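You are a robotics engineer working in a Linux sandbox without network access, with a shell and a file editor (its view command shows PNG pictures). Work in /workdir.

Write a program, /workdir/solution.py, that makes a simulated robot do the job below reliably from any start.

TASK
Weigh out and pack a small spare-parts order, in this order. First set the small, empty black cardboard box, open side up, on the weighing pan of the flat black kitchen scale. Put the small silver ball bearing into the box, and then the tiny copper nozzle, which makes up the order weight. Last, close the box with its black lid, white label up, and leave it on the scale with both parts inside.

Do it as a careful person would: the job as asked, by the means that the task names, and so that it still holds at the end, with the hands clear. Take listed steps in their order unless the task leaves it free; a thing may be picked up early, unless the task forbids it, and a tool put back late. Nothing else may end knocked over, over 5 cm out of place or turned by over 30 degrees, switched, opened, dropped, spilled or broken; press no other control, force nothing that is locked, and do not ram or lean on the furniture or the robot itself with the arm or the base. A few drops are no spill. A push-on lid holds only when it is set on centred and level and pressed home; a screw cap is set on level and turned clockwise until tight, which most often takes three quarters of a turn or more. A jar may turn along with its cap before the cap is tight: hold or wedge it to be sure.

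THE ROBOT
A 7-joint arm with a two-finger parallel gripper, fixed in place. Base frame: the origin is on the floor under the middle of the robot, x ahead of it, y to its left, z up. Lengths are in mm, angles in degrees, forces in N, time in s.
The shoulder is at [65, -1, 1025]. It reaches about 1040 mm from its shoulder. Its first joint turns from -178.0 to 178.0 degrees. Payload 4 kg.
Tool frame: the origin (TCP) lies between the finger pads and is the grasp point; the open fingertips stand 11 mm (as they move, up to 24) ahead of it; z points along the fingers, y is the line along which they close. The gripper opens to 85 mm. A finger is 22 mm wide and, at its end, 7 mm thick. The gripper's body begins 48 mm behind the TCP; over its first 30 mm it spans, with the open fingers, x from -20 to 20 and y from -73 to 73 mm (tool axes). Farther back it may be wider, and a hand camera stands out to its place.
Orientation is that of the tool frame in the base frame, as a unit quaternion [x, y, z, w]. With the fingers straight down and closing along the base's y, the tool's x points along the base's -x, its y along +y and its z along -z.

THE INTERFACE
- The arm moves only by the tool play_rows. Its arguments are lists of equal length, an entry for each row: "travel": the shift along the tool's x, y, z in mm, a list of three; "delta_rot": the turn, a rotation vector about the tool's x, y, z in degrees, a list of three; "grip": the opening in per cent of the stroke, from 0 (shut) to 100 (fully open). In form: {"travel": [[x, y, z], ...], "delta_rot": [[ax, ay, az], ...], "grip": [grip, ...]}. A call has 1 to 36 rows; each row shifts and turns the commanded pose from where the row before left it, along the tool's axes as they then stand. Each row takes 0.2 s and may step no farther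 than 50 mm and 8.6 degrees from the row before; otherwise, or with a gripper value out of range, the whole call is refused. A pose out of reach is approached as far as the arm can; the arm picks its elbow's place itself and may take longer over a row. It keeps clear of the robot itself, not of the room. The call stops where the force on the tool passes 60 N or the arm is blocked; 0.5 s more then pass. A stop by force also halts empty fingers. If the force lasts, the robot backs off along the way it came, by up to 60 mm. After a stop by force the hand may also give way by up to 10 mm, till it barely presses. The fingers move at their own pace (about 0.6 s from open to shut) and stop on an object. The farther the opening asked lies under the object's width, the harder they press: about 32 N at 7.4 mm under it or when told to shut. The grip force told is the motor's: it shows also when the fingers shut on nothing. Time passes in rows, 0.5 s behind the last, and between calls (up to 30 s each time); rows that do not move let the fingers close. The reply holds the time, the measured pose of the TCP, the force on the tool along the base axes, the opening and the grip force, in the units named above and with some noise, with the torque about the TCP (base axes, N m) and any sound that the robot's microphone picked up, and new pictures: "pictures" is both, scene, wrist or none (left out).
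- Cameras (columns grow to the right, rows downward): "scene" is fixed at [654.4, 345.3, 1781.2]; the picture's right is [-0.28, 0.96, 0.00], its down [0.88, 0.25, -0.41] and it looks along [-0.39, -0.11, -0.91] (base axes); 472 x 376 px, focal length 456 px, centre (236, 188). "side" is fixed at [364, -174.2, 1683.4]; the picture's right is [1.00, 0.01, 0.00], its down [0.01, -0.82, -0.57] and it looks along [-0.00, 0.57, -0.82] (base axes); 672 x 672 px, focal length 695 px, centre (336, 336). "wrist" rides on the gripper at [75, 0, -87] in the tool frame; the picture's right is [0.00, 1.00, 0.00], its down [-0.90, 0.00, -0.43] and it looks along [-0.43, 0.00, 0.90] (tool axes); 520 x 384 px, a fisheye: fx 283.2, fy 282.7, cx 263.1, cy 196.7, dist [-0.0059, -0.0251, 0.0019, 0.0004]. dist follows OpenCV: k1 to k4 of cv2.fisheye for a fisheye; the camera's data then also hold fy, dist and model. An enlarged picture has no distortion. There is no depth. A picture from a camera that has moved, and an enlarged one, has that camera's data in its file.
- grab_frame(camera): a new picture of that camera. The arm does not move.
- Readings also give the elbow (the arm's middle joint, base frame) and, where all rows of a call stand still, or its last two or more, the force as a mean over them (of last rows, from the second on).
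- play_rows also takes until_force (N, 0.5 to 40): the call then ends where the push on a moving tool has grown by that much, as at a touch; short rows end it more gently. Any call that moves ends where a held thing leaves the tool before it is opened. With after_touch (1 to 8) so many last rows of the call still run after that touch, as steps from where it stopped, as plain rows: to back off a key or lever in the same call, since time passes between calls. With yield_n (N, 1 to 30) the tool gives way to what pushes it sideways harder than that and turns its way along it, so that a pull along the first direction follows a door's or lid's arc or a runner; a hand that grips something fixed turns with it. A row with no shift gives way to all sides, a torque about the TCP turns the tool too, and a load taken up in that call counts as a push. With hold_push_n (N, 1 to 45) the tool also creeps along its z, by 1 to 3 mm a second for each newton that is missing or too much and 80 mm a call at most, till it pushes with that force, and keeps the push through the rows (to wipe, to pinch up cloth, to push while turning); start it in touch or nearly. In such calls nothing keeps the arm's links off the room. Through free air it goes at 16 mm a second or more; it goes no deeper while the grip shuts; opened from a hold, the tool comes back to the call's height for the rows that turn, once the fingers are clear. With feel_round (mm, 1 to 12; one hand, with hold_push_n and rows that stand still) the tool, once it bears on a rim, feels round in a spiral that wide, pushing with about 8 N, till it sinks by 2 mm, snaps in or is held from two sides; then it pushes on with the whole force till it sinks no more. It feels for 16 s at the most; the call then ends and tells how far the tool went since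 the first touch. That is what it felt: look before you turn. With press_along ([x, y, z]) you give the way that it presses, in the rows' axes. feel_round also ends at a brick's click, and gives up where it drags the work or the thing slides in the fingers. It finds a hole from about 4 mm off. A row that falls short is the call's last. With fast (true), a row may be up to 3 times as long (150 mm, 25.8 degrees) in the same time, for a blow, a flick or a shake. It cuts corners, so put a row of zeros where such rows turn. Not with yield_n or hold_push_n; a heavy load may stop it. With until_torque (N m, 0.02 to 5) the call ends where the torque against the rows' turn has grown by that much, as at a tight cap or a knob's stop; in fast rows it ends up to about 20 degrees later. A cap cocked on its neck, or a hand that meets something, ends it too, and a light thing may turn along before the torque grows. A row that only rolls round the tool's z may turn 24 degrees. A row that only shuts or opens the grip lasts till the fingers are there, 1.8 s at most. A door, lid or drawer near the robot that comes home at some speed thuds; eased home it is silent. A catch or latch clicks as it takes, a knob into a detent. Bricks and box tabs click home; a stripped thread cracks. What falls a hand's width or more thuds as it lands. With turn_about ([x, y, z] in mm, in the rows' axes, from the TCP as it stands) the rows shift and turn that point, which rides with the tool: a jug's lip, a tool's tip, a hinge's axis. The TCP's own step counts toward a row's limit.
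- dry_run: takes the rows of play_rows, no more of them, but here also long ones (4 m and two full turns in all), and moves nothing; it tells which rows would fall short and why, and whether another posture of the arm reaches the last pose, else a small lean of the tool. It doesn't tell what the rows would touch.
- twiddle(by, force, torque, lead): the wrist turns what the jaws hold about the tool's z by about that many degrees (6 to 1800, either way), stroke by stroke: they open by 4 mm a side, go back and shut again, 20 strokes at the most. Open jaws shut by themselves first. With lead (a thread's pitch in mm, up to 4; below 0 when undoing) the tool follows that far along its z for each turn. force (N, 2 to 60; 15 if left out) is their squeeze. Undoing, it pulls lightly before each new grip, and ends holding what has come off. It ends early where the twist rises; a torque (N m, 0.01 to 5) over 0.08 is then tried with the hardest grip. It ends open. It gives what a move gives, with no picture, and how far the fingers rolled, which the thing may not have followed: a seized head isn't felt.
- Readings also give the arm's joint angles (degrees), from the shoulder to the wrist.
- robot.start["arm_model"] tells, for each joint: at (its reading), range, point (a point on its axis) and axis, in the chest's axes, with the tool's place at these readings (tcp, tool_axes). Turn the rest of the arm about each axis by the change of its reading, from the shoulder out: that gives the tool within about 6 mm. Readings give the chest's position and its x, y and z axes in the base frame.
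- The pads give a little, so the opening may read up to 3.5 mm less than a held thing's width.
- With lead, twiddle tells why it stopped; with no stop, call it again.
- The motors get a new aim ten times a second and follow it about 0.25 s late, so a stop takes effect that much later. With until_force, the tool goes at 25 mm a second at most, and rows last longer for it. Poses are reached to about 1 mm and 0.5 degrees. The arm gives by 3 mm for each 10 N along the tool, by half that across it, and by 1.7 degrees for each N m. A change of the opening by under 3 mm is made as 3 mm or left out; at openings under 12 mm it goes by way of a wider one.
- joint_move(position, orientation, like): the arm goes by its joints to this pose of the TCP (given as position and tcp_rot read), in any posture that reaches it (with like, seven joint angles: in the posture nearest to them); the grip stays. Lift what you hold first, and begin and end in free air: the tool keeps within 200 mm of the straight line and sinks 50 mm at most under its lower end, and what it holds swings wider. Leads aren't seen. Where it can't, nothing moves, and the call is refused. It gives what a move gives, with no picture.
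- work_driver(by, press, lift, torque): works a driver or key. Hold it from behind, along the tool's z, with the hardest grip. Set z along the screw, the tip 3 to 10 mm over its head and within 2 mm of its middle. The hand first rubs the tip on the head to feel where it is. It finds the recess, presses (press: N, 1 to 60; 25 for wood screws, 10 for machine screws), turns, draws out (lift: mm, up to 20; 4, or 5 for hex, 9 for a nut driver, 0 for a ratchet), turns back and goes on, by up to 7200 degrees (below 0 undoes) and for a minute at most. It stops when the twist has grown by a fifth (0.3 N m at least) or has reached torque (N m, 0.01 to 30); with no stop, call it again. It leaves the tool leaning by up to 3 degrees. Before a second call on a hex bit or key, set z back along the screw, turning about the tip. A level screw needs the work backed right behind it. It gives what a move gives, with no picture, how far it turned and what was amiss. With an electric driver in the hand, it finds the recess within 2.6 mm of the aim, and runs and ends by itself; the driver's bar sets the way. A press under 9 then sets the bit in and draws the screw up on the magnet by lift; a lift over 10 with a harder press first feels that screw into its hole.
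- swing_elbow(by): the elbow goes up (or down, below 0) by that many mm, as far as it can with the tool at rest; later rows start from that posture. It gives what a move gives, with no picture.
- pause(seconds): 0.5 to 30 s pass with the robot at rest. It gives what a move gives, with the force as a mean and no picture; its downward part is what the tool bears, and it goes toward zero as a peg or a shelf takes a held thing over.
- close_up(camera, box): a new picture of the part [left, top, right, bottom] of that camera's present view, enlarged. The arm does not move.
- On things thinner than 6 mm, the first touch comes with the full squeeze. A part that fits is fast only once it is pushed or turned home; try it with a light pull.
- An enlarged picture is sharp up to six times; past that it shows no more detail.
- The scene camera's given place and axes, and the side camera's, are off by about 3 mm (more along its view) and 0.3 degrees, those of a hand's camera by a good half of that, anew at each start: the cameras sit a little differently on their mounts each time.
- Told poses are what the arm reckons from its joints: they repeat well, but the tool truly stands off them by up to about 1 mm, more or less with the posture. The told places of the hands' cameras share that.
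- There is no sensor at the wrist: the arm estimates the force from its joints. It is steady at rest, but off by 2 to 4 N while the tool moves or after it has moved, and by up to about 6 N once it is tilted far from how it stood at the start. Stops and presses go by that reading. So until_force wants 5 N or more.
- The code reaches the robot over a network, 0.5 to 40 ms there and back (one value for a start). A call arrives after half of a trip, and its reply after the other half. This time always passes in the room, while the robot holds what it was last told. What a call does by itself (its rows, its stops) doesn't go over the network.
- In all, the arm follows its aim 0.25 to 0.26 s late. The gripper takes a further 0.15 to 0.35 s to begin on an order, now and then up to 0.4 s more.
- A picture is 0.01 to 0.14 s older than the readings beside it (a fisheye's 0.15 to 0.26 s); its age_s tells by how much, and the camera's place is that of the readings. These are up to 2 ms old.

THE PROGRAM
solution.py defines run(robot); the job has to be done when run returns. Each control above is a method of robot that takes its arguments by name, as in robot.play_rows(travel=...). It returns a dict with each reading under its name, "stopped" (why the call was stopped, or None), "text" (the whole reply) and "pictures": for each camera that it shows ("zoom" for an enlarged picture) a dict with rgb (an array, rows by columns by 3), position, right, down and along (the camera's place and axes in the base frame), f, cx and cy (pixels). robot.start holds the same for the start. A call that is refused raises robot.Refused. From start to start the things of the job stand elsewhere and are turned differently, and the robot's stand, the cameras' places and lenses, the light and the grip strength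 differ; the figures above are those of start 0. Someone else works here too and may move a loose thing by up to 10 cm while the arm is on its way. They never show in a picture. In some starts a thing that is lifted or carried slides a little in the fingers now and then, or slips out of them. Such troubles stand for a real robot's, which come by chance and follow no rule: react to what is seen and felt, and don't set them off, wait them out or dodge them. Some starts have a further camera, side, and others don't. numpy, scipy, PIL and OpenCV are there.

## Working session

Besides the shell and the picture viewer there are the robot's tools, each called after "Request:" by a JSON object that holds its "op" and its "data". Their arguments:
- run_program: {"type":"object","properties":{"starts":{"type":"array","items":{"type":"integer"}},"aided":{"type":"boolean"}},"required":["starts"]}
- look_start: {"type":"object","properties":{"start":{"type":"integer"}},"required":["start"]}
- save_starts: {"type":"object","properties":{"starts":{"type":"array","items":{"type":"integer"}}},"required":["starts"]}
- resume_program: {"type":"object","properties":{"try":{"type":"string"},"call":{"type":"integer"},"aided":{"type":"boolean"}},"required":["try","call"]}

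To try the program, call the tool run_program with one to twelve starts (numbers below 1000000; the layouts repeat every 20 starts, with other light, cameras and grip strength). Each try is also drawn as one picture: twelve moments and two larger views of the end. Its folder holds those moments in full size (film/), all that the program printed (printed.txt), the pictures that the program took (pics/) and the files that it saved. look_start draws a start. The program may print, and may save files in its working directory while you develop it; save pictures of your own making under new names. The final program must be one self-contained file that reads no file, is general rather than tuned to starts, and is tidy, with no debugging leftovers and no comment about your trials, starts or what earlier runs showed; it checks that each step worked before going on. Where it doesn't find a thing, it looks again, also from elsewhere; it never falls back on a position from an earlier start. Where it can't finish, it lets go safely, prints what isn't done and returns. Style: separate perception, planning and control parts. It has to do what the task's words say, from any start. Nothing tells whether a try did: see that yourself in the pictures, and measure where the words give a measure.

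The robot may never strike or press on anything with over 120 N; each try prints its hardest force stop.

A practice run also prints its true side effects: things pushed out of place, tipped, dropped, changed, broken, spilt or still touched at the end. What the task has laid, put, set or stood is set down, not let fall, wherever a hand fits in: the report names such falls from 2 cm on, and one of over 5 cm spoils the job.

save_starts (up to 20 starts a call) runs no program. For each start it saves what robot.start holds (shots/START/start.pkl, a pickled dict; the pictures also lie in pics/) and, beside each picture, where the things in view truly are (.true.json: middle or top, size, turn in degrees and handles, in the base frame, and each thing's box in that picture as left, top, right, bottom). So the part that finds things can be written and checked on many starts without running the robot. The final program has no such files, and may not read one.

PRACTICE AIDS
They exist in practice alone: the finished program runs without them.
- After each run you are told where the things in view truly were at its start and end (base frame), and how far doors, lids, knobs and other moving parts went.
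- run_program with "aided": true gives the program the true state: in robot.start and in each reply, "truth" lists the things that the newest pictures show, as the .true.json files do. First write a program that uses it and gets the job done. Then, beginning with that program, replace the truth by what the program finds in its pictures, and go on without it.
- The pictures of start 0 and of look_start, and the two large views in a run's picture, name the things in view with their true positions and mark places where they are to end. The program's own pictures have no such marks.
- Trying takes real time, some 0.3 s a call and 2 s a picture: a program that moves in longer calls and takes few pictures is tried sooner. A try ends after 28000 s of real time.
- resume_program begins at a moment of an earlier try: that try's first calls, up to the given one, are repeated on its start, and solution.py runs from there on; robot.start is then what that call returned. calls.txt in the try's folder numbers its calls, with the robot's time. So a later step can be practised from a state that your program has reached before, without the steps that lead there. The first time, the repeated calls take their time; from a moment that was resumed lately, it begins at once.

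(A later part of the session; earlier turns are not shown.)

View /workdir/v/a.png

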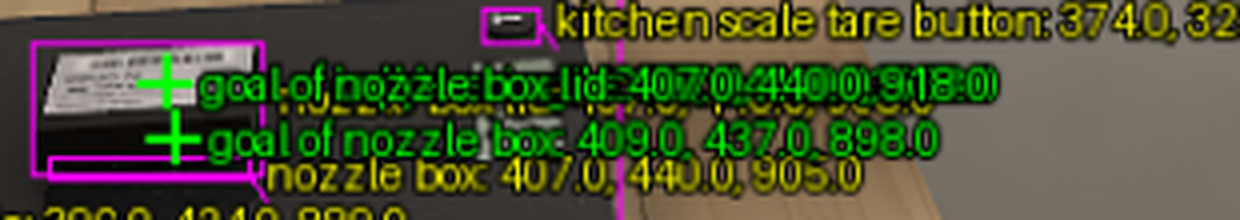

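Request:
{"op": "run_program", "data": {"starts": [309,312,313,314,315,316,317,318,319,130,217,218], "aided": true}}

```text
start 309: the program ran to its end; ended at 193 s after 163 calls; force stops 0; side effects: none; picture: runs/024_start309/film.png
truly, at the start (base frame, mm): nozzle box middle [579.0, 364.0, 887.0], turned -157.0 degrees; kitchen scale pan top [444.0, 473.0, 898.0], turned -45.0 degrees; ball bearing middle [702.0, 59.0, 883.0], turned -5.0 degrees; copper nozzle middle [430.0, 269.0, 886.0], turned -13.0 degrees; nozzle box lid middle [631.0, 82.0, 886.0], turned -124.0 degrees; kitchen scale tare button middle [409.0, 360.0, 899.0], slid to -0.0 (shut 0.0, open 2.0)
truly, at the end (base frame, mm): nozzle box middle [445.0, 476.0, 905.0], turned -135.0 degrees; kitchen scale pan top [444.0, 473.0, 898.0], turned -45.0 degrees; ball bearing middle [446.0, 469.0, 903.0], turned 97.0 degrees; copper nozzle middle [455.0, 487.0, 906.0], turned -15.0 degrees; nozzle box lid middle [445.0, 476.0, 908.0], turned -135.0 degrees; kitchen scale middle [431.0, 460.0, 889.0], turned -45.0 degrees; kitchen scale tare button middle [409.0, 360.0, 899.0], slid to -0.0 (shut 0.0, open 2.0); frame corner screw middle [352.0, 666.0, 902.0], turned to 0.0 degrees (shut 0.0, open 1440.0); frame corner middle [390.0, 673.0, 889.0], turned -45.0 degrees; steel parts dish middle [721.0, 460.0, 901.0], turned -45.0 degrees; orange test cube middle [700.0, 608.0, 890.0], turned 5.0 degrees; white test cube middle [741.0, 586.0, 890.0], turned -20.0 degrees; blue test cube middle [759.0, 545.0, 890.0], turned -45.0 degrees; glass wash jar middle [261.0, 785.0, 925.0], turned -45.0 degrees; filament dryer dial middle [512.0, 837.0, 923.0], turned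 to 0.0 degrees (shut 0.0, open 180.0); spares case latch middle [803.0, 266.0, 965.0], slid to 0.0 (shut 0.0, open 26.0)
truly, parts that move: kitchen scale tare button slides from 0 (shut) to 2 (open) mm: -0 at the start, -0 to -0 on the way, -0 at the end; spares case latch slides from 0 (shut) to 26 (open) mm: 0 at the start, 0 to 0 on the way, 0 at the end; spares case lid turns from 0 (shut) to 96 (open) degrees: -0 at the start, -0 to -0 on the way, -0 at the end; frame corner screw turns from 0 (shut) to 1440 (open) degrees: 0 at the start, 0 to 0 on the way, 0 at the end; filament dryer dial turns from 0 (shut) to 180 (open) degrees: 0 at the start, 0 to 0 on the way, 0 at the end
Trying again: the box has moved.
Trying again: the thing slipped out of the fingers.
Done: the box stands closed on the scale with the bearing and the nozzle in it.

start 312: the program ran to its end; ended at 172 s after 147 calls; force stops 0; side effects: none; picture: runs/024_start312/film.png
truly, at the start (base frame, mm): nozzle box middle [365.0, 367.0, 887.0], turned -94.0 degrees; kitchen scale pan top [444.0, 543.0, 898.0], turned -45.0 degrees; ball bearing middle [751.0, 255.0, 883.0], turned 48.0 degrees; copper nozzle middle [542.0, 156.0, 886.0], turned 94.0 degrees; nozzle box lid middle [532.0, 224.0, 886.0], turned 47.0 degrees; kitchen scale tare button middle [409.0, 431.0, 899.0], slid to -0.0 (shut 0.0, open 2.0); kitchen scale middle [431.0, 531.0, 889.0], turned -45.0 degrees
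truly, at the end (base frame, mm): nozzle box middle [444.0, 547.0, 905.0], turned -135.0 degrees; kitchen scale pan top [444.0, 543.0, 898.0], turned -45.0 degrees; ball bearing middle [439.0, 549.0, 903.0], turned 168.0 degrees; copper nozzle middle [455.0, 556.0, 906.0], turned 105.0 degrees; nozzle box lid middle [444.0, 547.0, 908.0], turned 46.0 degrees; kitchen scale middle [431.0, 531.0, 889.0], turned -45.0 degrees; kitchen scale tare button middle [409.0, 431.0, 899.0], slid to -0.0 (shut 0.0, open 2.0); frame corner screw middle [352.0, 737.0, 902.0], turned to 0.0 degrees (shut 0.0, open 1440.0); frame corner middle [389.0, 744.0, 889.0], turned -45.0 degrees; steel parts dish middle [721.0, 531.0, 901.0], turned -45.0 degrees; orange test cube middle [700.0, 679.0, 890.0], turned 5.0 degrees; white test cube middle [741.0, 656.0, 890.0], turned -20.0 degrees; blue test cube middle [759.0, 615.0, 890.0], turned -45.0 degrees; glass wash jar middle [261.0, 856.0, 925.0], turned -45.0 degrees; filament dryer dial middle [512.0, 908.0, 923.0], turned to 0.0 degrees (shut 0.0, open 180.0); spares case latch middle [803.0, 337.0, 965.0], slid to 0.0 (shut 0.0, open 26.0)
truly, parts that move: kitchen scale tare button slides from 0 (shut) to 2 (open) mm: -0 at the start, -0 to -0 on the way, -0 at the end; spares case latch slides from 0 (shut) to 26 (open) mm: 0 at the start, 0 to 0 on the way, 0 at the end; spares case lid turns from 0 (shut) to 96 (open) degrees: -0 at the start, -0 to -0 on the way, -0 at the end; frame corner screw turns from 0 (shut) to 1440 (open) degrees: 0 at the start, 0 to 0 on the way, 0 at the end; filament dryer dial turns from 0 (shut) to 180 (open) degrees: 0 at the start, 0 to 0 on the way, 0 at the end
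Trying again: the nozzle has moved.
Done: the box stands closed on the scale with the bearing and the nozzle in it.

start 313: the program ran to its end; ended at 163 s after 132 calls; force stops 0; side effects: none; picture: runs/024_start313/film.png
truly, at the start (base frame, mm): nozzle box middle [579.0, 362.0, 887.0], turned -46.0 degrees; kitchen scale pan top [479.0, 508.0, 898.0], turned -45.0 degrees; ball bearing middle [687.0, 289.0, 883.0], turned -55.0 degrees; copper nozzle middle [489.0, 350.0, 886.0], turned -72.0 degrees; nozzle box lid middle [698.0, 195.0, 886.0], turned 123.0 degrees; kitchen scale tare button middle [445.0, 395.0, 899.0], slid to -0.0 (shut 0.0, open 2.0)
truly, at the end (base frame, mm): nozzle box middle [473.0, 512.0, 905.0], turned 45.0 degrees; kitchen scale pan top [479.0, 508.0, 898.0], turned -45.0 degrees; ball bearing middle [476.0, 506.0, 903.0], turned 52.0 degrees; copper nozzle middle [482.0, 525.0, 906.0], turned -76.0 degrees; nozzle box lid middle [474.0, 513.0, 908.0], turned -135.0 degrees; kitchen scale middle [466.0, 495.0, 889.0], turned -45.0 degrees; kitchen scale tare button middle [445.0, 395.0, 899.0], slid to -0.0 (shut 0.0, open 2.0); frame corner screw middle [387.0, 702.0, 902.0], turned to 0.0 degrees (shut 0.0, open 1440.0); frame corner middle [425.0, 708.0, 889.0], turned -45.0 degrees; steel parts dish middle [756.0, 495.0, 901.0], turned -45.0 degrees; orange test cube middle [735.0, 644.0, 890.0], turned 5.0 degrees; white test cube middle [776.0, 621.0, 890.0], turned -20.0 degrees; blue test cube middle [795.0, 580.0, 890.0], turned -45.0 degrees; glass wash jar middle [297.0, 820.0, 925.0], turned -45.0 degrees; filament dryer dial middle [547.0, 873.0, 923.0], turned to 0.0 degrees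 (shut 0.0, open 180.0); spares case latch middle [839.0, 301.0, 965.0], slid to 0.0 (shut 0.0, open 26.0)
truly, parts that move: kitchen scale tare button slides from 0 (shut) to 2 (open) mm: -0 at the start, -0 to -0 on the way, -0 at the end; spares case latch slides from 0 (shut) to 26 (open) mm: 0 at the start, 0 to 0 on the way, 0 at the end; spares case lid turns from 0 (shut) to 96 (open) degrees: -0 at the start, -0 to -0 on the way, -0 at the end; frame corner screw turns from 0 (shut) to 1440 (open) degrees: 0 at the start, 0 to 0 on the way, 0 at the end; filament dryer dial turns from 0 (shut) to 180 (open) degrees: 0 at the start, 0 to 0 on the way, 0 at the end; printer door turns from 0 (shut) to 100 (open) degrees: 57.1 at the start, 57.1 to 57.1 on the way, 57.1 at the end
Done: the box stands closed on the scale with the bearing and the nozzle in it.

start 314: the program ran to its end; ended at 178 s after 149 calls; force stops 0; side effects: none; picture: runs/024_start314/film.png
truly, at the start (base frame, mm): nozzle box middle [548.0, 572.0, 887.0], turned 87.0 degrees; kitchen scale pan top [409.0, 508.0, 898.0], turned -45.0 degrees; ball bearing middle [527.0, 211.0, 883.0], turned 37.0 degrees; nozzle box lid middle [641.0, 42.0, 886.0], turned -68.0 degrees; kitchen scale tare button middle [374.0, 395.0, 899.0], slid to -0.0 (shut 0.0, open 2.0); kitchen scale middle [396.0, 495.0, 889.0], turned -45.0 degrees
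truly, at the end (base frame, mm): nozzle box middle [405.0, 506.0, 905.0], turned 45.0 degrees; kitchen scale pan top [409.0, 508.0, 898.0], turned -45.0 degrees; ball bearing middle [408.0, 503.0, 903.0], turned -161.0 degrees; nozzle box lid middle [405.0, 507.0, 908.0], turned 45.0 degrees; kitchen scale middle [396.0, 495.0, 889.0], turned -45.0 degrees; kitchen scale tare button middle [374.0, 395.0, 899.0], slid to -0.0 (shut 0.0, open 2.0); frame corner screw middle [317.0, 701.0, 902.0], turned to 0.0 degrees (shut 0.0, open 1440.0); frame corner middle [354.0, 708.0, 889.0], turned -45.0 degrees; steel parts dish middle [686.0, 495.0, 901.0], turned -45.0 degrees; orange test cube middle [665.0, 643.0, 890.0], turned 5.0 degrees; white test cube middle [706.0, 621.0, 890.0], turned -20.0 degrees; blue test cube middle [724.0, 580.0, 890.0], turned -45.0 degrees; glass wash jar middle [226.0, 820.0, 925.0], turned -45.0 degrees; spares case latch middle [768.0, 301.0, 965.0], slid to 0.0 (shut 0.0, open 26.0); filament dryer dial middle [477.0, 873.0, 923.0], turned to 0.0 degrees (shut 0.0, open 180.0)
truly, parts that move: kitchen scale tare button slides from 0 (shut) to 2 (open) mm: -0 at the start, -0 to -0 on the way, -0 at the end; spares case latch slides from 0 (shut) to 26 (open) mm: 0 at the start, 0 to 0 on the way, 0 at the end; spares case lid turns from 0 (shut) to 96 (open) degrees: -0 at the start, -0 to -0 on the way, -0 at the end; frame corner screw turns from 0 (shut) to 1440 (open) degrees: 0 at the start, 0 to 0 on the way, 0 at the end; filament dryer dial turns from 0 (shut) to 180 (open) degrees: 0 at the start, 0 to 0 on the way, 0 at the end; printer door turns from 0 (shut) to 100 (open) degrees: 57.1 at the start, 57.1 to 57.1 on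 the way, 57.1 at the end
Trying again: the thing slipped out of the fingers.
Done: the box stands closed on the scale with the bearing and the nozzle in it.

start 315: the program ran to its end; ended at 172 s after 150 calls; force stops 0; side effects: none; picture: runs/024_start315/film.png
truly, at the start (base frame, mm): nozzle box middle [441.0, 320.0, 887.0], turned -54.0 degrees; kitchen scale pan top [409.0, 508.0, 898.0], turned -45.0 degrees; ball bearing middle [568.0, 437.0, 883.0], turned 65.0 degrees; copper nozzle middle [576.0, 298.0, 886.0], turned -69.0 degrees; nozzle box lid middle [558.0, 241.0, 886.0], turned 68.0 degrees; kitchen scale tare button middle [374.0, 395.0, 899.0], slid to -0.0 (shut 0.0, open 2.0); kitchen scale middle [396.0, 495.0, 889.0], turned -45.0 degrees
truly, at the end (base frame, mm): nozzle box middle [405.0, 510.0, 905.0], turned -135.0 degrees; kitchen scale pan top [409.0, 508.0, 898.0], turned -45.0 degrees; ball bearing middle [407.0, 504.0, 903.0], turned 142.0 degrees; copper nozzle middle [414.0, 521.0, 906.0], turned -75.0 degrees; nozzle box lid middle [405.0, 511.0, 908.0], turned 45.0 degrees; kitchen scale middle [396.0, 495.0, 889.0], turned -45.0 degrees; kitchen scale tare button middle [374.0, 395.0, 899.0], slid to -0.0 (shut 0.0, open 2.0); frame corner screw middle [317.0, 702.0, 902.0], turned to 0.0 degrees (shut 0.0, open 1440.0); frame corner middle [354.0, 708.0, 889.0], turned -45.0 degrees; steel parts dish middle [686.0, 495.0, 901.0], turned -45.0 degrees; orange test cube middle [664.0, 644.0, 890.0], turned 5.0 degrees; white test cube middle [705.0, 621.0, 890.0], turned -20.0 degrees; blue test cube middle [724.0, 580.0, 890.0], turned -45.0 degrees; glass wash jar middle [226.0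, 820.0, 925.0], turned -45.0 degrees; filament dryer dial middle [476.0, 873.0, 923.0], turned to 0.0 degrees (shut 0.0, open 180.0); spares case latch middle [768.0, 301.0, 965.0], slid to 0.0 (shut 0.0, open 26.0)
truly, parts that move: kitchen scale tare button slides from 0 (shut) to 2 (open) mm: -0 at the start, -0 to -0 on the way, -0 at the end; spares case latch slides from 0 (shut) to 26 (open) mm: 0 at the start, 0 to 0 on the way, 0 at the end; spares case lid turns from 0 (shut) to 96 (open) degrees: -0 at the start, -0 to -0 on the way, -0 at the end; frame corner screw turns from 0 (shut) to 1440 (open) degrees: 0 at the start, 0 to 0 on the way, 0 at the end; filament dryer dial turns from 0 (shut) to 180 (open) degrees: 0 at the start, 0 to 0 on the way, 0 at the end
Trying again: the thing slipped out of the fingers.
Done: the box stands closed on the scale with the bearing and the nozzle in it.

start 316: the program ran to its end; ended at 162 s after 136 calls; force stops 0; side effects: none; picture: runs/024_start316/film.png
truly, at the start (base frame, mm): nozzle box middle [553.0, 392.0, 887.0], turned 161.0 degrees; kitchen scale pan top [373.0, 472.0, 898.0], turned -45.0 degrees; ball bearing middle [597.0, 340.0, 883.0], turned -130.0 degrees; copper nozzle middle [503.0, 146.0, 886.0], turned 160.0 degrees; nozzle box lid middle [264.0, 320.0, 886.0], turned 1.0 degrees; kitchen scale tare button middle [339.0, 360.0, 899.0], slid to -0.0 (shut 0.0, open 2.0); kitchen scale middle [360.0, 460.0, 889.0], turned -45.0 degrees; frame corner screw middle [281.0, 666.0, 902.0], turned to 0.0 degrees (shut 0.0, open 1440.0); frame corner middle [319.0, 673.0, 889.0], turned -45.0 degrees; glass wash jar middle [191.0, 785.0, 925.0], turned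 -45.0 degrees
truly, at the end (base frame, mm): nozzle box middle [375.0, 476.0, 905.0], turned -136.0 degrees; kitchen scale pan top [373.0, 472.0, 898.0], turned -45.0 degrees; ball bearing middle [375.0, 471.0, 903.0], turned -25.0 degrees; copper nozzle middle [385.0, 485.0, 903.0], turned -142.0 degrees; nozzle box lid middle [375.0, 477.0, 908.0], turned 44.0 degrees; kitchen scale middle [360.0, 460.0, 889.0], turned -45.0 degrees; kitchen scale tare button middle [339.0, 360.0, 899.0], slid to -0.0 (shut 0.0, open 2.0); frame corner screw middle [281.0, 666.0, 902.0], turned to 0.0 degrees (shut 0.0, open 1440.0); frame corner middle [319.0, 673.0, 889.0], turned -45.0 degrees; steel parts dish middle [650.0, 460.0, 901.0], turned -45.0 degrees; orange test cube middle [629.0, 608.0, 890.0], turned 5.0 degrees; white test cube middle [670.0, 586.0, 890.0], turned -20.0 degrees; blue test cube middle [689.0, 545.0, 890.0], turned -45.0 degrees; glass wash jar middle [191.0, 785.0, 925.0], turned -45.0 degrees; filament dryer dial middle [441.0, 837.0, 923.0], turned to 0.0 degrees (shut 0.0, open 180.0); spares case latch middle [733.0, 266.0, 965.0], slid to 0.0 (shut 0.0, open 26.0)
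truly, parts that move: kitchen scale tare button slides from 0 (shut) to 2 (open) mm: -0 at the start, -0 to -0 on the way, -0 at the end; frame corner screw turns from 0 (shut) to 1440 (open) degrees: 0 at the start, 0 to 0 on the way, 0 at the end; spares case latch slides from 0 (shut) to 26 (open) mm: 0 at the start, 0 to 0 on the way, 0 at the end; spares case lid turns from 0 (shut) to 96 (open) degrees: -0 at the start, -0 to -0 on the way, -0 at the end; filament dryer dial turns from 0 (shut) to 180 (open) degrees: 0 at the start, 0 to 0 on the way, 0 at the end
Trying again: the box has moved.
Done: the box stands closed on the scale with the bearing and the nozzle in it.

start 317: the program ran to its end; ended at 170 s after 139 calls; force stops 0; side effects: none; picture: runs/024_start317/film.png
truly, at the start (base frame, mm): nozzle box middle [533.0, 393.0, 887.0], turned -21.0 degrees; kitchen scale pan top [444.0, 543.0, 898.0], turned -45.0 degrees; ball bearing middle [467.0, 375.0, 883.0], turned 96.0 degrees; copper nozzle middle [623.0, 227.0, 886.0], turned -137.0 degrees; nozzle box lid middle [598.0, 180.0, 886.0], turned 40.0 degrees; kitchen scale tare button middle [409.0, 431.0, 899.0], slid to -0.0 (shut 0.0, open 2.0); kitchen scale middle [431.0, 530.0, 889.0], turned -45.0 degrees
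truly, at the end (base frame, mm): nozzle box middle [444.0, 548.0, 905.0], turned 45.0 degrees; kitchen scale pan top [444.0, 543.0, 898.0], turned -45.0 degrees; ball bearing middle [446.0, 542.0, 903.0], turned -176.0 degrees; copper nozzle middle [454.0, 560.0, 906.0], turned -135.0 degrees; nozzle box lid middle [445.0, 547.0, 908.0], turned 45.0 degrees; kitchen scale middle [431.0, 530.0, 889.0], turned -45.0 degrees; kitchen scale tare button middle [409.0, 431.0, 899.0], slid to -0.0 (shut 0.0, open 2.0); frame corner screw middle [352.0, 737.0, 902.0], turned to 0.0 degrees (shut 0.0, open 1440.0); frame corner middle [390.0, 743.0, 889.0], turned -45.0 degrees; steel parts dish middle [721.0, 530.0, 901.0], turned -45.0 degrees; orange test cube middle [700.0, 679.0, 890.0], turned 5.0 degrees; white test cube middle [741.0, 656.0, 890.0], turned -20.0 degrees; blue test cube middle [759.0, 615.0, 890.0], turned -45.0 degrees; glass wash jar middle [262.0, 856.0, 925.0], turned -45.0 degrees; filament dryer dial middle [512.0, 908.0, 923.0], turned to 0.0 degrees (shut 0.0, open 180.0); spares case latch middle [803.0, 336.0, 965.0], slid to 0.0 (shut 0.0, open 26.0)
truly, parts that move: kitchen scale tare button slides from 0 (shut) to 2 (open) mm: -0 at the start, -0 to -0 on the way, -0 at the end; spares case latch slides from 0 (shut) to 26 (open) mm: 0 at the start, 0 to 0 on the way, 0 at the end; spares case lid turns from 0 (shut) to 96 (open) degrees: -0 at the start, -0 to -0 on the way, -0 at the end; frame corner screw turns from 0 (shut) to 1440 (open) degrees: 0 at the start, 0 to 0 on the way, 0 at the end; filament dryer dial turns from 0 (shut) to 180 (open) degrees: 0 at the start, 0 to 0 on the way, 0 at the end
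Trying again: the box has moved.
Done: the box stands closed on the scale with the bearing and the nozzle in it.

start 318: the program ran to its end; ended at 185 s after 151 calls; force stops 0; side effects: none; picture: runs/024_start318/film.png
truly, at the start (base frame, mm): nozzle box middle [569.0, 561.0, 887.0], turned -65.0 degrees; kitchen scale pan top [409.0, 508.0, 898.0], turned -45.0 degrees; ball bearing middle [644.0, 396.0, 883.0], turned 56.0 degrees; copper nozzle middle [595.0, 207.0, 886.0], turned 66.0 degrees; nozzle box lid middle [588.0, 120.0, 886.0], turned -46.0 degrees
truly, at the end (base frame, mm): nozzle box middle [406.0, 512.0, 905.0], turned 45.0 degrees; kitchen scale pan top [409.0, 508.0, 898.0], turned -45.0 degrees; ball bearing middle [406.0, 506.0, 903.0], turned 130.0 degrees; copper nozzle middle [415.0, 523.0, 906.0], turned 107.0 degrees; nozzle box lid middle [406.0, 512.0, 908.0], turned 45.0 degrees; kitchen scale middle [396.0, 495.0, 889.0], turned -45.0 degrees; kitchen scale tare button middle [374.0, 395.0, 899.0], slid to -0.0 (shut 0.0, open 2.0); frame corner screw middle [317.0, 702.0, 902.0], turned to 0.0 degrees (shut 0.0, open 1440.0); frame corner middle [354.0, 708.0, 889.0], turned -45.0 degrees; steel parts dish middle [686.0, 495.0, 901.0], turned -45.0 degrees; orange test cube middle [664.0, 644.0, 890.0], turned 5.0 degrees; white test cube middle [705.0, 621.0, 890.0], turned -20.0 degrees; blue test cube middle [724.0, 580.0, 890.0], turned -45.0 degrees; glass wash jar middle [226.0, 820.0, 925.0], turned -45.0 degrees; filament dryer dial middle [476.0, 873.0, 923.0], turned to 0.0 degrees (shut 0.0, open 180.0); spares case latch middle [768.0, 301.0, 965.0], slid to 0.0 (shut 0.0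, open 26.0)
truly, parts that move: kitchen scale tare button slides from 0 (shut) to 2 (open) mm: -0 at the start, -0 to -0 on the way, -0 at the end; spares case latch slides from 0 (shut) to 26 (open) mm: 0 at the start, 0 to 0 on the way, 0 at the end; spares case lid turns from 0 (shut) to 96 (open) degrees: -0 at the start, -0 to -0 on the way, -0 at the end; frame corner screw turns from 0 (shut) to 1440 (open) degrees: 0 at the start, 0 to 0 on the way, 0 at the end; filament dryer dial turns from 0 (shut) to 180 (open) degrees: 0 at the start, 0 to 0 on the way, 0 at the end
Trying again: the thing slipped out of the fingers.
Done: the box stands closed on the scale with the bearing and the nozzle in it.

start 319: the program ran to its end; ended at 155 s after 124 calls; force stops 0; side effects: none; picture: runs/024_start319/film.png
truly, at the start (base frame, mm): nozzle box middle [599.0, 322.0, 887.0], turned 25.0 degrees; kitchen scale pan top [444.0, 472.0, 898.0], turned -45.0 degrees; ball bearing middle [661.0, 111.0, 883.0], turned 81.0 degrees; copper nozzle middle [577.0, 122.0, 886.0], turned -52.0 degrees; nozzle box lid middle [445.0, 189.0, 886.0], turned -38.0 degrees
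truly, at the end (base frame, mm): nozzle box middle [442.0, 476.0, 905.0], turned 46.0 degrees; kitchen scale pan top [444.0, 472.0, 898.0], turned -45.0 degrees; ball bearing middle [443.0, 471.0, 903.0], turned -160.0 degrees; copper nozzle middle [451.0, 487.0, 906.0], turned -13.0 degrees; nozzle box lid middle [442.0, 476.0, 908.0], turned 45.0 degrees; kitchen scale middle [431.0, 460.0, 889.0], turned -45.0 degrees; kitchen scale tare button middle [409.0, 360.0, 899.0], slid to -0.0 (shut 0.0, open 2.0); frame corner screw middle [352.0, 666.0, 902.0], turned to 0.0 degrees (shut 0.0, open 1440.0); frame corner middle [390.0, 673.0, 889.0], turned -45.0 degrees; steel parts dish middle [721.0, 460.0, 901.0], turned -45.0 degrees; orange test cube middle [700.0, 608.0, 890.0], turned 5.0 degrees; white test cube middle [741.0, 585.0, 890.0], turned -20.0 degrees; blue test cube middle [759.0, 544.0, 890.0], turned -45.0 degrees; glass wash jar middle [262.0, 785.0, 925.0], turned -45.0 degrees; filament dryer dial middle [512.0, 837.0, 923.0], turned to 0.0 degrees (shut 0.0, open 180.0); spares case latch middle [803.0, 266.0, 965.0], slid to 0.0 (shut 0.0, open 26.0)
truly, parts that move: kitchen scale tare button slides from 0 (shut) to 2 (open) mm: -0 at the start, -0 to -0 on the way, -0 at the end; spares case latch slides from 0 (shut) to 26 (open) mm: 0 at the start, 0 to 0 on the way, 0 at the end; spares case lid turns from 0 (shut) to 96 (open) degrees: -0 at the start, -0 to -0 on the way, -0 at the end; frame corner screw turns from 0 (shut) to 1440 (open) degrees: 0 at the start, 0 to 0 on the way, 0 at the end; filament dryer dial turns from 0 (shut) to 180 (open) degrees: 0 at the start, 0 to 0 on the way, 0 at the end; printer door turns from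 0 (shut) to 100 (open) degrees: 57.1 at the start, 57.1 to 57.1 on the way, 57.1 at the end
Done: the box stands closed on the scale with the bearing and the nozzle in it.

start 130: the program ran to its end; ended at 294 s after 223 calls; force stops 0; side effects: none; picture: runs/024_start130/film.png
truly, at the start (base frame, mm): nozzle box middle [424.0, 234.0, 887.0], turned 158.0 degrees; kitchen scale pan top [409.0, 508.0, 898.0], turned -45.0 degrees; ball bearing middle [574.0, 137.0, 883.0], turned 143.0 degrees; copper nozzle middle [578.0, 279.0, 886.0], turned -49.0 degrees; nozzle box lid middle [346.0, 332.0, 886.0], turned 144.0 degrees; kitchen scale tare button middle [374.0, 395.0, 899.0], slid to -0.0 (shut 0.0, open 2.0); kitchen scale middle [396.0, 495.0, 889.0], turned -45.0 degrees
truly, at the end (base frame, mm): nozzle box middle [428.0, 307.0, 887.0], turned 120.0 degrees; kitchen scale pan top [409.0, 508.0, 898.0], turned -45.0 degrees; ball bearing middle [423.0, 308.0, 885.0], turned 158.0 degrees; copper nozzle middle [438.0, 296.0, 888.0], turned -129.0 degrees; nozzle box lid middle [428.0, 307.0, 890.0], turned 120.0 degrees; kitchen scale tare button middle [374.0, 395.0, 899.0], slid to -0.0 (shut 0.0, open 2.0); kitchen scale middle [396.0, 495.0, 889.0], turned -45.0 degrees; frame corner screw middle [317.0, 702.0, 902.0], turned to 0.0 degrees (shut 0.0, open 1440.0); frame corner middle [354.0, 708.0, 889.0], turned -45.0 degrees; steel parts dish middle [686.0, 495.0, 901.0], turned -45.0 degrees
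truly, parts that move: kitchen scale tare button slides from 0 (shut) to 2 (open) mm: -0 at the start, -0 to -0 on the way, -0 at the end; spares case latch slides from 0 (shut) to 26 (open) mm: 0 at the start, 0 to 0 on the way, 0 at the end; spares case lid turns from 0 (shut) to 96 (open) degrees: -0 at the start, -0 to -0 on the way, -0 at the end; frame corner screw turns from 0 (shut) to 1440 (open) degrees: 0 at the start, 0 to 0 on the way, 0 at the end; filament dryer dial turns from 0 (shut) to 180 (open) degrees: 0 at the start, 0 to 0 on the way, 0 at the end; printer door turns from 0 (shut) to 100 (open) degrees: 57.1 at the start, 57.1 to 57.1 on the way, 57.1 at the end; printer menu dial turns from 0 (shut) to 240 (open) degrees: 0 at the start, 0 to 0 on the way, 0 at the end; filament dryer lid turns from 0 (shut) to 105 (open) degrees: -0 at the start, -0 to -0 on the way, -0 at the end
Trying again: the box has moved.
Not done: the box is not closed (the box was not found).

start 217: the program ran to its end; ended at 153 s after 126 calls; force stops 0; side effects: none; picture: runs/024_start217/film.png
truly, at the start (base frame, mm): nozzle box middle [533.0, 393.0, 887.0], turned -21.0 degrees; kitchen scale pan top [444.0, 543.0, 898.0], turned -45.0 degrees; ball bearing middle [467.0, 376.0, 883.0], turned 96.0 degrees; copper nozzle middle [623.0, 227.0, 886.0], turned -137.0 degrees; nozzle box lid middle [598.0, 180.0, 886.0], turned 40.0 degrees; kitchen scale tare button middle [409.0, 431.0, 899.0], slid to -0.0 (shut 0.0, open 2.0)
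truly, at the end (base frame, mm): nozzle box middle [443.0, 548.0, 905.0], turned 45.0 degrees; kitchen scale pan top [444.0, 543.0, 898.0], turned -45.0 degrees; ball bearing middle [445.0, 543.0, 903.0], turned -175.0 degrees; copper nozzle middle [454.0, 561.0, 906.0], turned -132.0 degrees; nozzle box lid middle [443.0, 547.0, 908.0], turned 45.0 degrees; kitchen scale middle [431.0, 531.0, 889.0], turned -45.0 degrees; kitchen scale tare button middle [409.0, 431.0, 899.0], slid to -0.0 (shut 0.0, open 2.0); frame corner screw middle [352.0, 737.0, 902.0], turned to 0.0 degrees (shut 0.0, open 1440.0); frame corner middle [389.0, 744.0, 889.0], turned -45.0 degrees; steel parts dish middle [721.0, 531.0, 901.0], turned -45.0 degrees; orange test cube middle [700.0, 679.0, 890.0], turned 5.0 degrees; white test cube middle [741.0, 656.0, 890.0], turned -20.0 degrees; blue test cube middle [759.0, 615.0, 890.0], turned -45.0 degrees; glass wash jar middle [261.0, 856.0, 925.0], turned -45.0 degrees; filament dryer dial middle [512.0, 908.0, 923.0], turned to 0.0 degrees (shut 0.0, open 180.0); spares case latch middle [803.0, 337.0, 965.0], slid to 0.0 (shut 0.0, open 26.0)
truly, parts that move: kitchen scale tare button slides from 0 (shut) to 2 (open) mm: -0 at the start, -0 to -0 on the way, -0 at the end; spares case latch slides from 0 (shut) to 26 (open) mm: 0 at the start, 0 to 0 on the way, 0 at the end; spares case lid turns from 0 (shut) to 96 (open) degrees: -0 at the start, -0 to -0 on the way, -0 at the end; frame corner screw turns from 0 (shut) to 1440 (open) degrees: 0 at the start, 0 to 0 on the way, 0 at the end; filament dryer dial turns from 0 (shut) to 180 (open) degrees: 0 at the start, 0 to 0 on the way, 0 at the end
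Done: the box stands closed on the scale with the bearing and the nozzle in it.

start 218: the program ran to its end; ended at 191 s after 155 calls; force stops 0; side effects: none; picture: runs/024_start218/film.png
truly, at the start (base frame, mm): nozzle box middle [569.0, 561.0, 887.0], turned -65.0 degrees; kitchen scale pan top [409.0, 508.0, 898.0], turned -45.0 degrees; ball bearing middle [644.0, 396.0, 883.0], turned 56.0 degrees; copper nozzle middle [595.0, 207.0, 886.0], turned 66.0 degrees; nozzle box lid middle [588.0, 120.0, 886.0], turned -46.0 degrees; kitchen scale tare button middle [374.0, 395.0, 899.0], slid to -0.0 (shut 0.0, open 2.0)
truly, at the end (base frame, mm): nozzle box middle [407.0, 512.0, 905.0], turned 45.0 degrees; kitchen scale pan top [409.0, 508.0, 898.0], turned -45.0 degrees; ball bearing middle [409.0, 507.0, 903.0], turned 144.0 degrees; copper nozzle middle [416.0, 523.0, 906.0], turned 86.0 degrees; nozzle box lid middle [408.0, 513.0, 908.0], turned 45.0 degrees; kitchen scale middle [396.0, 495.0, 889.0], turned -45.0 degrees; kitchen scale tare button middle [374.0, 395.0, 899.0], slid to -0.0 (shut 0.0, open 2.0); frame corner screw middle [317.0, 702.0, 902.0], turned to 0.0 degrees (shut 0.0, open 1440.0); frame corner middle [354.0, 708.0, 889.0], turned -45.0 degrees; steel parts dish middle [686.0, 495.0, 901.0], turned -45.0 degrees; orange test cube middle [664.0, 644.0, 890.0], turned 5.0 degrees; white test cube middle [705.0, 621.0, 890.0], turned -20.0 degrees; blue test cube middle [724.0, 580.0, 890.0], turned -45.0 degrees; glass wash jar middle [226.0, 820.0, 925.0], turned -45.0 degrees; filament dryer dial middle [476.0, 873.0, 923.0], turned to 0.0 degrees (shut 0.0, open 180.0); spares case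 latch middle [768.0, 301.0, 965.0], slid to 0.0 (shut 0.0, open 26.0)
truly, parts that move: kitchen scale tare button slides from 0 (shut) to 2 (open) mm: -0 at the start, -0 to -0 on the way, -0 at the end; spares case latch slides from 0 (shut) to 26 (open) mm: 0 at the start, 0 to 0 on the way, 0 at the end; spares case lid turns from 0 (shut) to 96 (open) degrees: -0 at the start, -0 to -0 on the way, -0 at the end; frame corner screw turns from 0 (shut) to 1440 (open) degrees: 0 at the start, 0 to 0 on the way, 0 at the end; filament dryer dial turns from 0 (shut) to 180 (open) degrees: 0 at the start, 0 to 0 on the way, 0 at the end; printer door turns from 0 (shut) to 100 (open) degrees: 57.1 at the start, 57.1 to 57.1 on the way, 57.1 at the end
Trying again: the box has moved.
Trying again: the box had to be slid clear first.
Done: the box stands closed on the scale with the bearing and the nozzle in it.
```

```bash
cd /workdir && grep -vE "^(glimpse|   #.*close)" runs/024_start130/log.txt | cut -c1-190 | grep -nE "^(locate|pick|next_step|is_closed|lid_on_box|measure_lid|bring|confirm|contents|plan_grip)" | head -70
```

```text
1:next_step() -> get_bearings 0.0s
15:locate( lid) -> ([345.9 332.1 879.6 y143.7 t0.2],V7) 6.3s TRUE [346.0, 332.0, 886.0] y144.0 t0 foot880.0
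19:locate( box) -> ([424.3 233.4 881.1 y157.7 t0.0],V9) 2.0s TRUE [424.0, 234.0, 887.0] y158.0 t0 foot880.0
20:next_step() -> set_box 2.0s
24:locate( box) -> ([424.5 233.3 881.1 y157.6 t0.0],V11) 0.6s TRUE [424.0, 234.0, 887.0] y158.0 t0 foot880.0
25:plan_grip(box [424.5 233.3 881.1 y157.6 t0.0] arr(310, 3) 879.57 ([409.2 507.8 909.6 y45.0 t0.0],[409.2 507.8 909.6 y-135.0 t0.0]) False ()) -> grip[0.0 0.0 25.8 y180.0 t0.0]w39.5 0.0s TRUE 
27:confirm( box V13 [424.5 233.3 881.1 y157.6 t0.0]) -> [424.3 233.5 880.0 y157.7 t0.0] 0.1s TRUE [424.0, 234.0, 887.0] y158.0 t0 foot880.0
32:confirm( box V14 [424.3 233.5 880.0 y157.7 t0.0]) -> [424.3 233.5 879.3 y157.6 t0.0] 0.1s TRUE [424.0, 234.0, 887.0] y158.0 t0 foot880.0
35:pick( box ([409.2 507.8 909.6 y45.0 t0.0],[409.2 507.8 909.6 y-135.0 t0.0])) -> None 0.9s TRUE [424.0, 234.0, 888.0] y157.0 t0 foot880.0
49:locate( box) -> ([409.4 507.9 897.7 y45.4 t0.0],V16) 0.6s TRUE [409.0, 508.0, 905.0] y-135.0 t0 foot898.0
51:contents( V18) -> {} 0.0s
52:next_step() -> <lambda> 0.8s
56:locate( bearing) -> ([574.4 137.2 880.6 y-0.0 t0.2],V19) 2.4s TRUE [574.0, 137.0, 883.0] y143.0 t0 foot880.0
57:plan_grip(bearing [574.4 137.2 880.6 y0.0 t0.0] arr(110, 3) 879.35 () False ()) -> grip[0.0 0.0 26.3 y15.0 t0.0]w22.0 0.1s TRUE [574.0, 137.0, 883.0] y143.0 t0 foot880.0
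59:confirm( bearing V21 [574.4 137.2 880.6 y0.0 t0.0]) -> [574.3 137.7 880.2 y-0.0 t0.1] 0.0s TRUE [574.0, 137.0, 883.0] y143.0 t0 foot880.0
63:confirm( bearing V22 [574.3 137.7 880.2 y0.0 t0.0]) -> [574.6 137.4 880.1 y0.0 t0.1] 0.0s TRUE [574.0, 137.0, 883.0] y143.0 t0 foot880.0
66:pick( bearing) -> None 2.7s TRUE [574.0, 137.0, 884.0] y143.0 t0 foot880.0
72:confirm( box V23 [409.4 507.9 897.7 y45.4 t0.0] 30) -> [409.0 508.0 897.4 y45.4 t0.0] 0.1s TRUE [409.0, 508.0, 905.0] y-135.0 t0 foot898.0
73:contents( V23) -> {} 0.0s
74:bring_to_box( plan) -> None 0.3s TRUE [409.0, 508.0, 905.0] y-135.0 t0 foot898.0
85:locate( box) -> ([409.2 508.2 897.3 y45.3 t0.0],V25) 0.6s TRUE [409.0, 508.0, 905.0] y-135.0 t0 foot898.0
87:contents( V27) -> {bearing[410.6 502.5 899.3 y45.3 t0.0]} 0.0s
88:next_step() -> <lambda> 0.9s
92:locate( nozzle) -> ([579.2 279.5 880.1 y-178.6 t0.0],V28) 0.3s TRUE [578.0, 279.0, 886.0] y-49.0 t0 foot880.0
94:plan_grip(nozzle [579.2 279.5 880.1 y-178.6 t0.0] arr(74, 3) 880.11 () False ()) -> grip[4.3 2.5 28.1 y-150.0 t0.0]w8.0 0.0s TRUE [578.0, 279.0, 886.0] y-49.0 t0 foot880.0
96:confirm( nozzle V31 [579.2 279.5 880.1 y-178.6 t0.0]) -> [578.6 278.5 880.1 y-178.6 t0.0] 0.0s TRUE [578.0, 279.0, 886.0] y-49.0 t0 foot880.0
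101:confirm( nozzle V32 [578.6 278.5 880.1 y-178.6 t0.0]) -> [578.8 278.9 880.1 y-178.6 t0.0] 0.0s TRUE [578.0, 279.0, 886.0] y-49.0 t0 foot880.0
105:pick( nozzle) -> None 0.6s TRUE [578.0, 279.0, 886.0] y-48.0 t1 foot880.0
111:confirm( box V33 [409.2 508.2 897.3 y45.3 t0.0] 30) -> [408.8 507.8 897.2 y45.4 t0.0] 0.1s TRUE [409.0, 508.0, 905.0] y-135.0 t0 foot898.0
112:contents( V33) -> {bearing[410.3 502.1 899.2 y45.4 t0.0]} 0.0s
113:bring_to_box( plan) -> None 0.2s TRUE [409.0, 508.0, 905.0] y-135.0 t0 foot898.0
126:locate( box) -> ([409.5 508.1 897.2 y45.4 t0.0],V35) 0.6s TRUE [409.0, 508.0, 905.0] y-135.0 t0 foot898.0
128:contents( V37) -> {bearing[411.3 502.1 899.2 y45.4 t0.0],nozzle[418.6 519.4 899.2 y-132.2 t0.0]} 0.0s
129:next_step() -> close_box 0.9s
133:locate( lid) -> ([346.1 332.3 879.5 y143.5 t0.1],V38) 0.1s TRUE [346.0, 332.0, 886.0] y144.0 t0 foot880.0
134:plan_grip(lid [346.1 332.3 879.5 y143.5 t0.1] arr(992, 3) 880.11 ([409.5 508.1 921.2 y45.4 t0.0],[409.5 508.1 921.2 y-134.6 t0.0]) False ()) -> grip[0.0 0.0 22.4 y-90.0 t0.0]w58.8 0.0s TRUE 
136:confirm( lid V40 [346.1 332.3 879.5 y143.5 t0.1]) -> [345.9 331.6 879.0 y143.6 t0.0] 0.0s TRUE [346.0, 332.0, 886.0] y144.0 t0 foot880.0
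139:confirm( lid V41 [345.9 331.6 879.0 y143.6 t0.0]) -> [345.5 331.7 879.4 y143.6 t0.0] 0.0s TRUE [346.0, 332.0, 886.0] y144.0 t0 foot880.0
142:pick( lid ([409.5 508.1 921.2 y45.4 t0.0],[409.5 508.1 921.2 y-134.6 t0.0])) -> None 0.3s TRUE [346.0, 332.0, 886.0] y144.0 t0 foot880.0
147:confirm( box V42 [409.5 508.1 897.2 y45.4 t0.0] 30) -> [410.0 507.4 897.5 y45.2 t0.0] 0.1s TRUE [409.0, 508.0, 905.0] y-135.0 t0 foot898.0
148:contents( V42) -> {bearing[411.4 501.8 899.5 y45.2 t0.0],nozzle[419.2 519.1 899.5 y-118.4 t0.0]} 0.0s
149:bring_to_box( plan) -> None 0.2s TRUE [409.0, 508.0, 905.0] y-135.0 t0 foot898.0
150:measure_lid() -> [456.8 462.0 920.4 y-135.1 t0.2] 0.0s TRUE [456.0, 462.0, 927.0] y-135.0 t0 foot921.0
152:measure_lid() -> [411.2 504.5 927.5 y-135.2 t7.9] 0.0s TRUE [411.0, 504.0, 934.0] y-135.0 t8 foot923.0
159:measure_lid() -> [412.0 513.0 906.3 y-134.8 t11.7] 0.0s TRUE [410.0, 512.0, 914.0] y-135.0 t11 foot901.0
160:is_closed([412.0 513.0 906.3 y-134.8 t11.7] [410.0 507.4 897.5 y45.2 t0.0]) -> False 0.0s
163:confirm( box V46 [410.0 507.4 897.5 y45.2 t0.0] 30) -> [411.7 511.2 896.7 y44.9 t0.0] 0.1s TRUE [412.0, 513.0, 905.0] y-135.0 t0 foot898.0
164:contents( V46) -> {bearing[414.2 506.6 898.7 y44.9 t0.0],nozzle[421.9 523.6 898.7 y118.6 t0.0]} 0.0s
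167:confirm( box V47 [411.7 511.2 896.7 y44.9 t0.0] 30) -> [413.0 512.3 893.8 y45.0 t0.0] 0.1s TRUE [412.0, 513.0, 905.0] y-135.0 t0 foot898.0
168:contents( V47) -> {bearing[413.4 506.3 895.8 y45.0 t0.0],nozzle[421.3 524.0 895.8 y102.8 t0.0]} 0.0s
169:bring_to_box( plan) -> None 0.3s TRUE [412.0, 513.0, 905.0] y-135.0 t0 foot898.0
170:measure_lid() -> [457.3 465.2 921.4 y-135.2 t0.2] 0.0s TRUE [457.0, 466.0, 928.0] y-135.0 t0 foot922.0
172:measure_lid() -> [413.2 509.2 923.4 y-135.4 t8.4] 0.0s TRUE [413.0, 508.0, 930.0] y-135.0 t8 foot919.0
176:measure_lid() -> [412.4 516.8 907.8 y-136.6 t10.7] 0.0s TRUE [413.0, 516.0, 915.0] y-137.0 t11 foot904.0
177:is_closed([412.4 516.8 907.8 y-136.6 t10.7] [413.0 512.3 893.8 y45.0 t0.0]) -> False 0.0s
180:confirm( box V51 [413.0 512.3 893.8 y45.0 t0.0] 30) -> None 0.7s TRUE [458.0, 467.0, 915.0] y-135.0 t11 foot904.0
181:bring_to_box( plan) RAISED Setback the box has moved TRUE [458.0, 467.0, 915.0] y-135.0 t11 foot904.0
195:lid_on_box() -> None 0.9s TRUE [428.0, 307.0, 890.0] y120.0 t0 foot884.0
266:locate( box) RAISED GiveUp the box was not found TRUE [428.0, 307.0, 887.0] y120.0 t0 foot880.0
267:next_step() RAISED GiveUp the box was not found
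```

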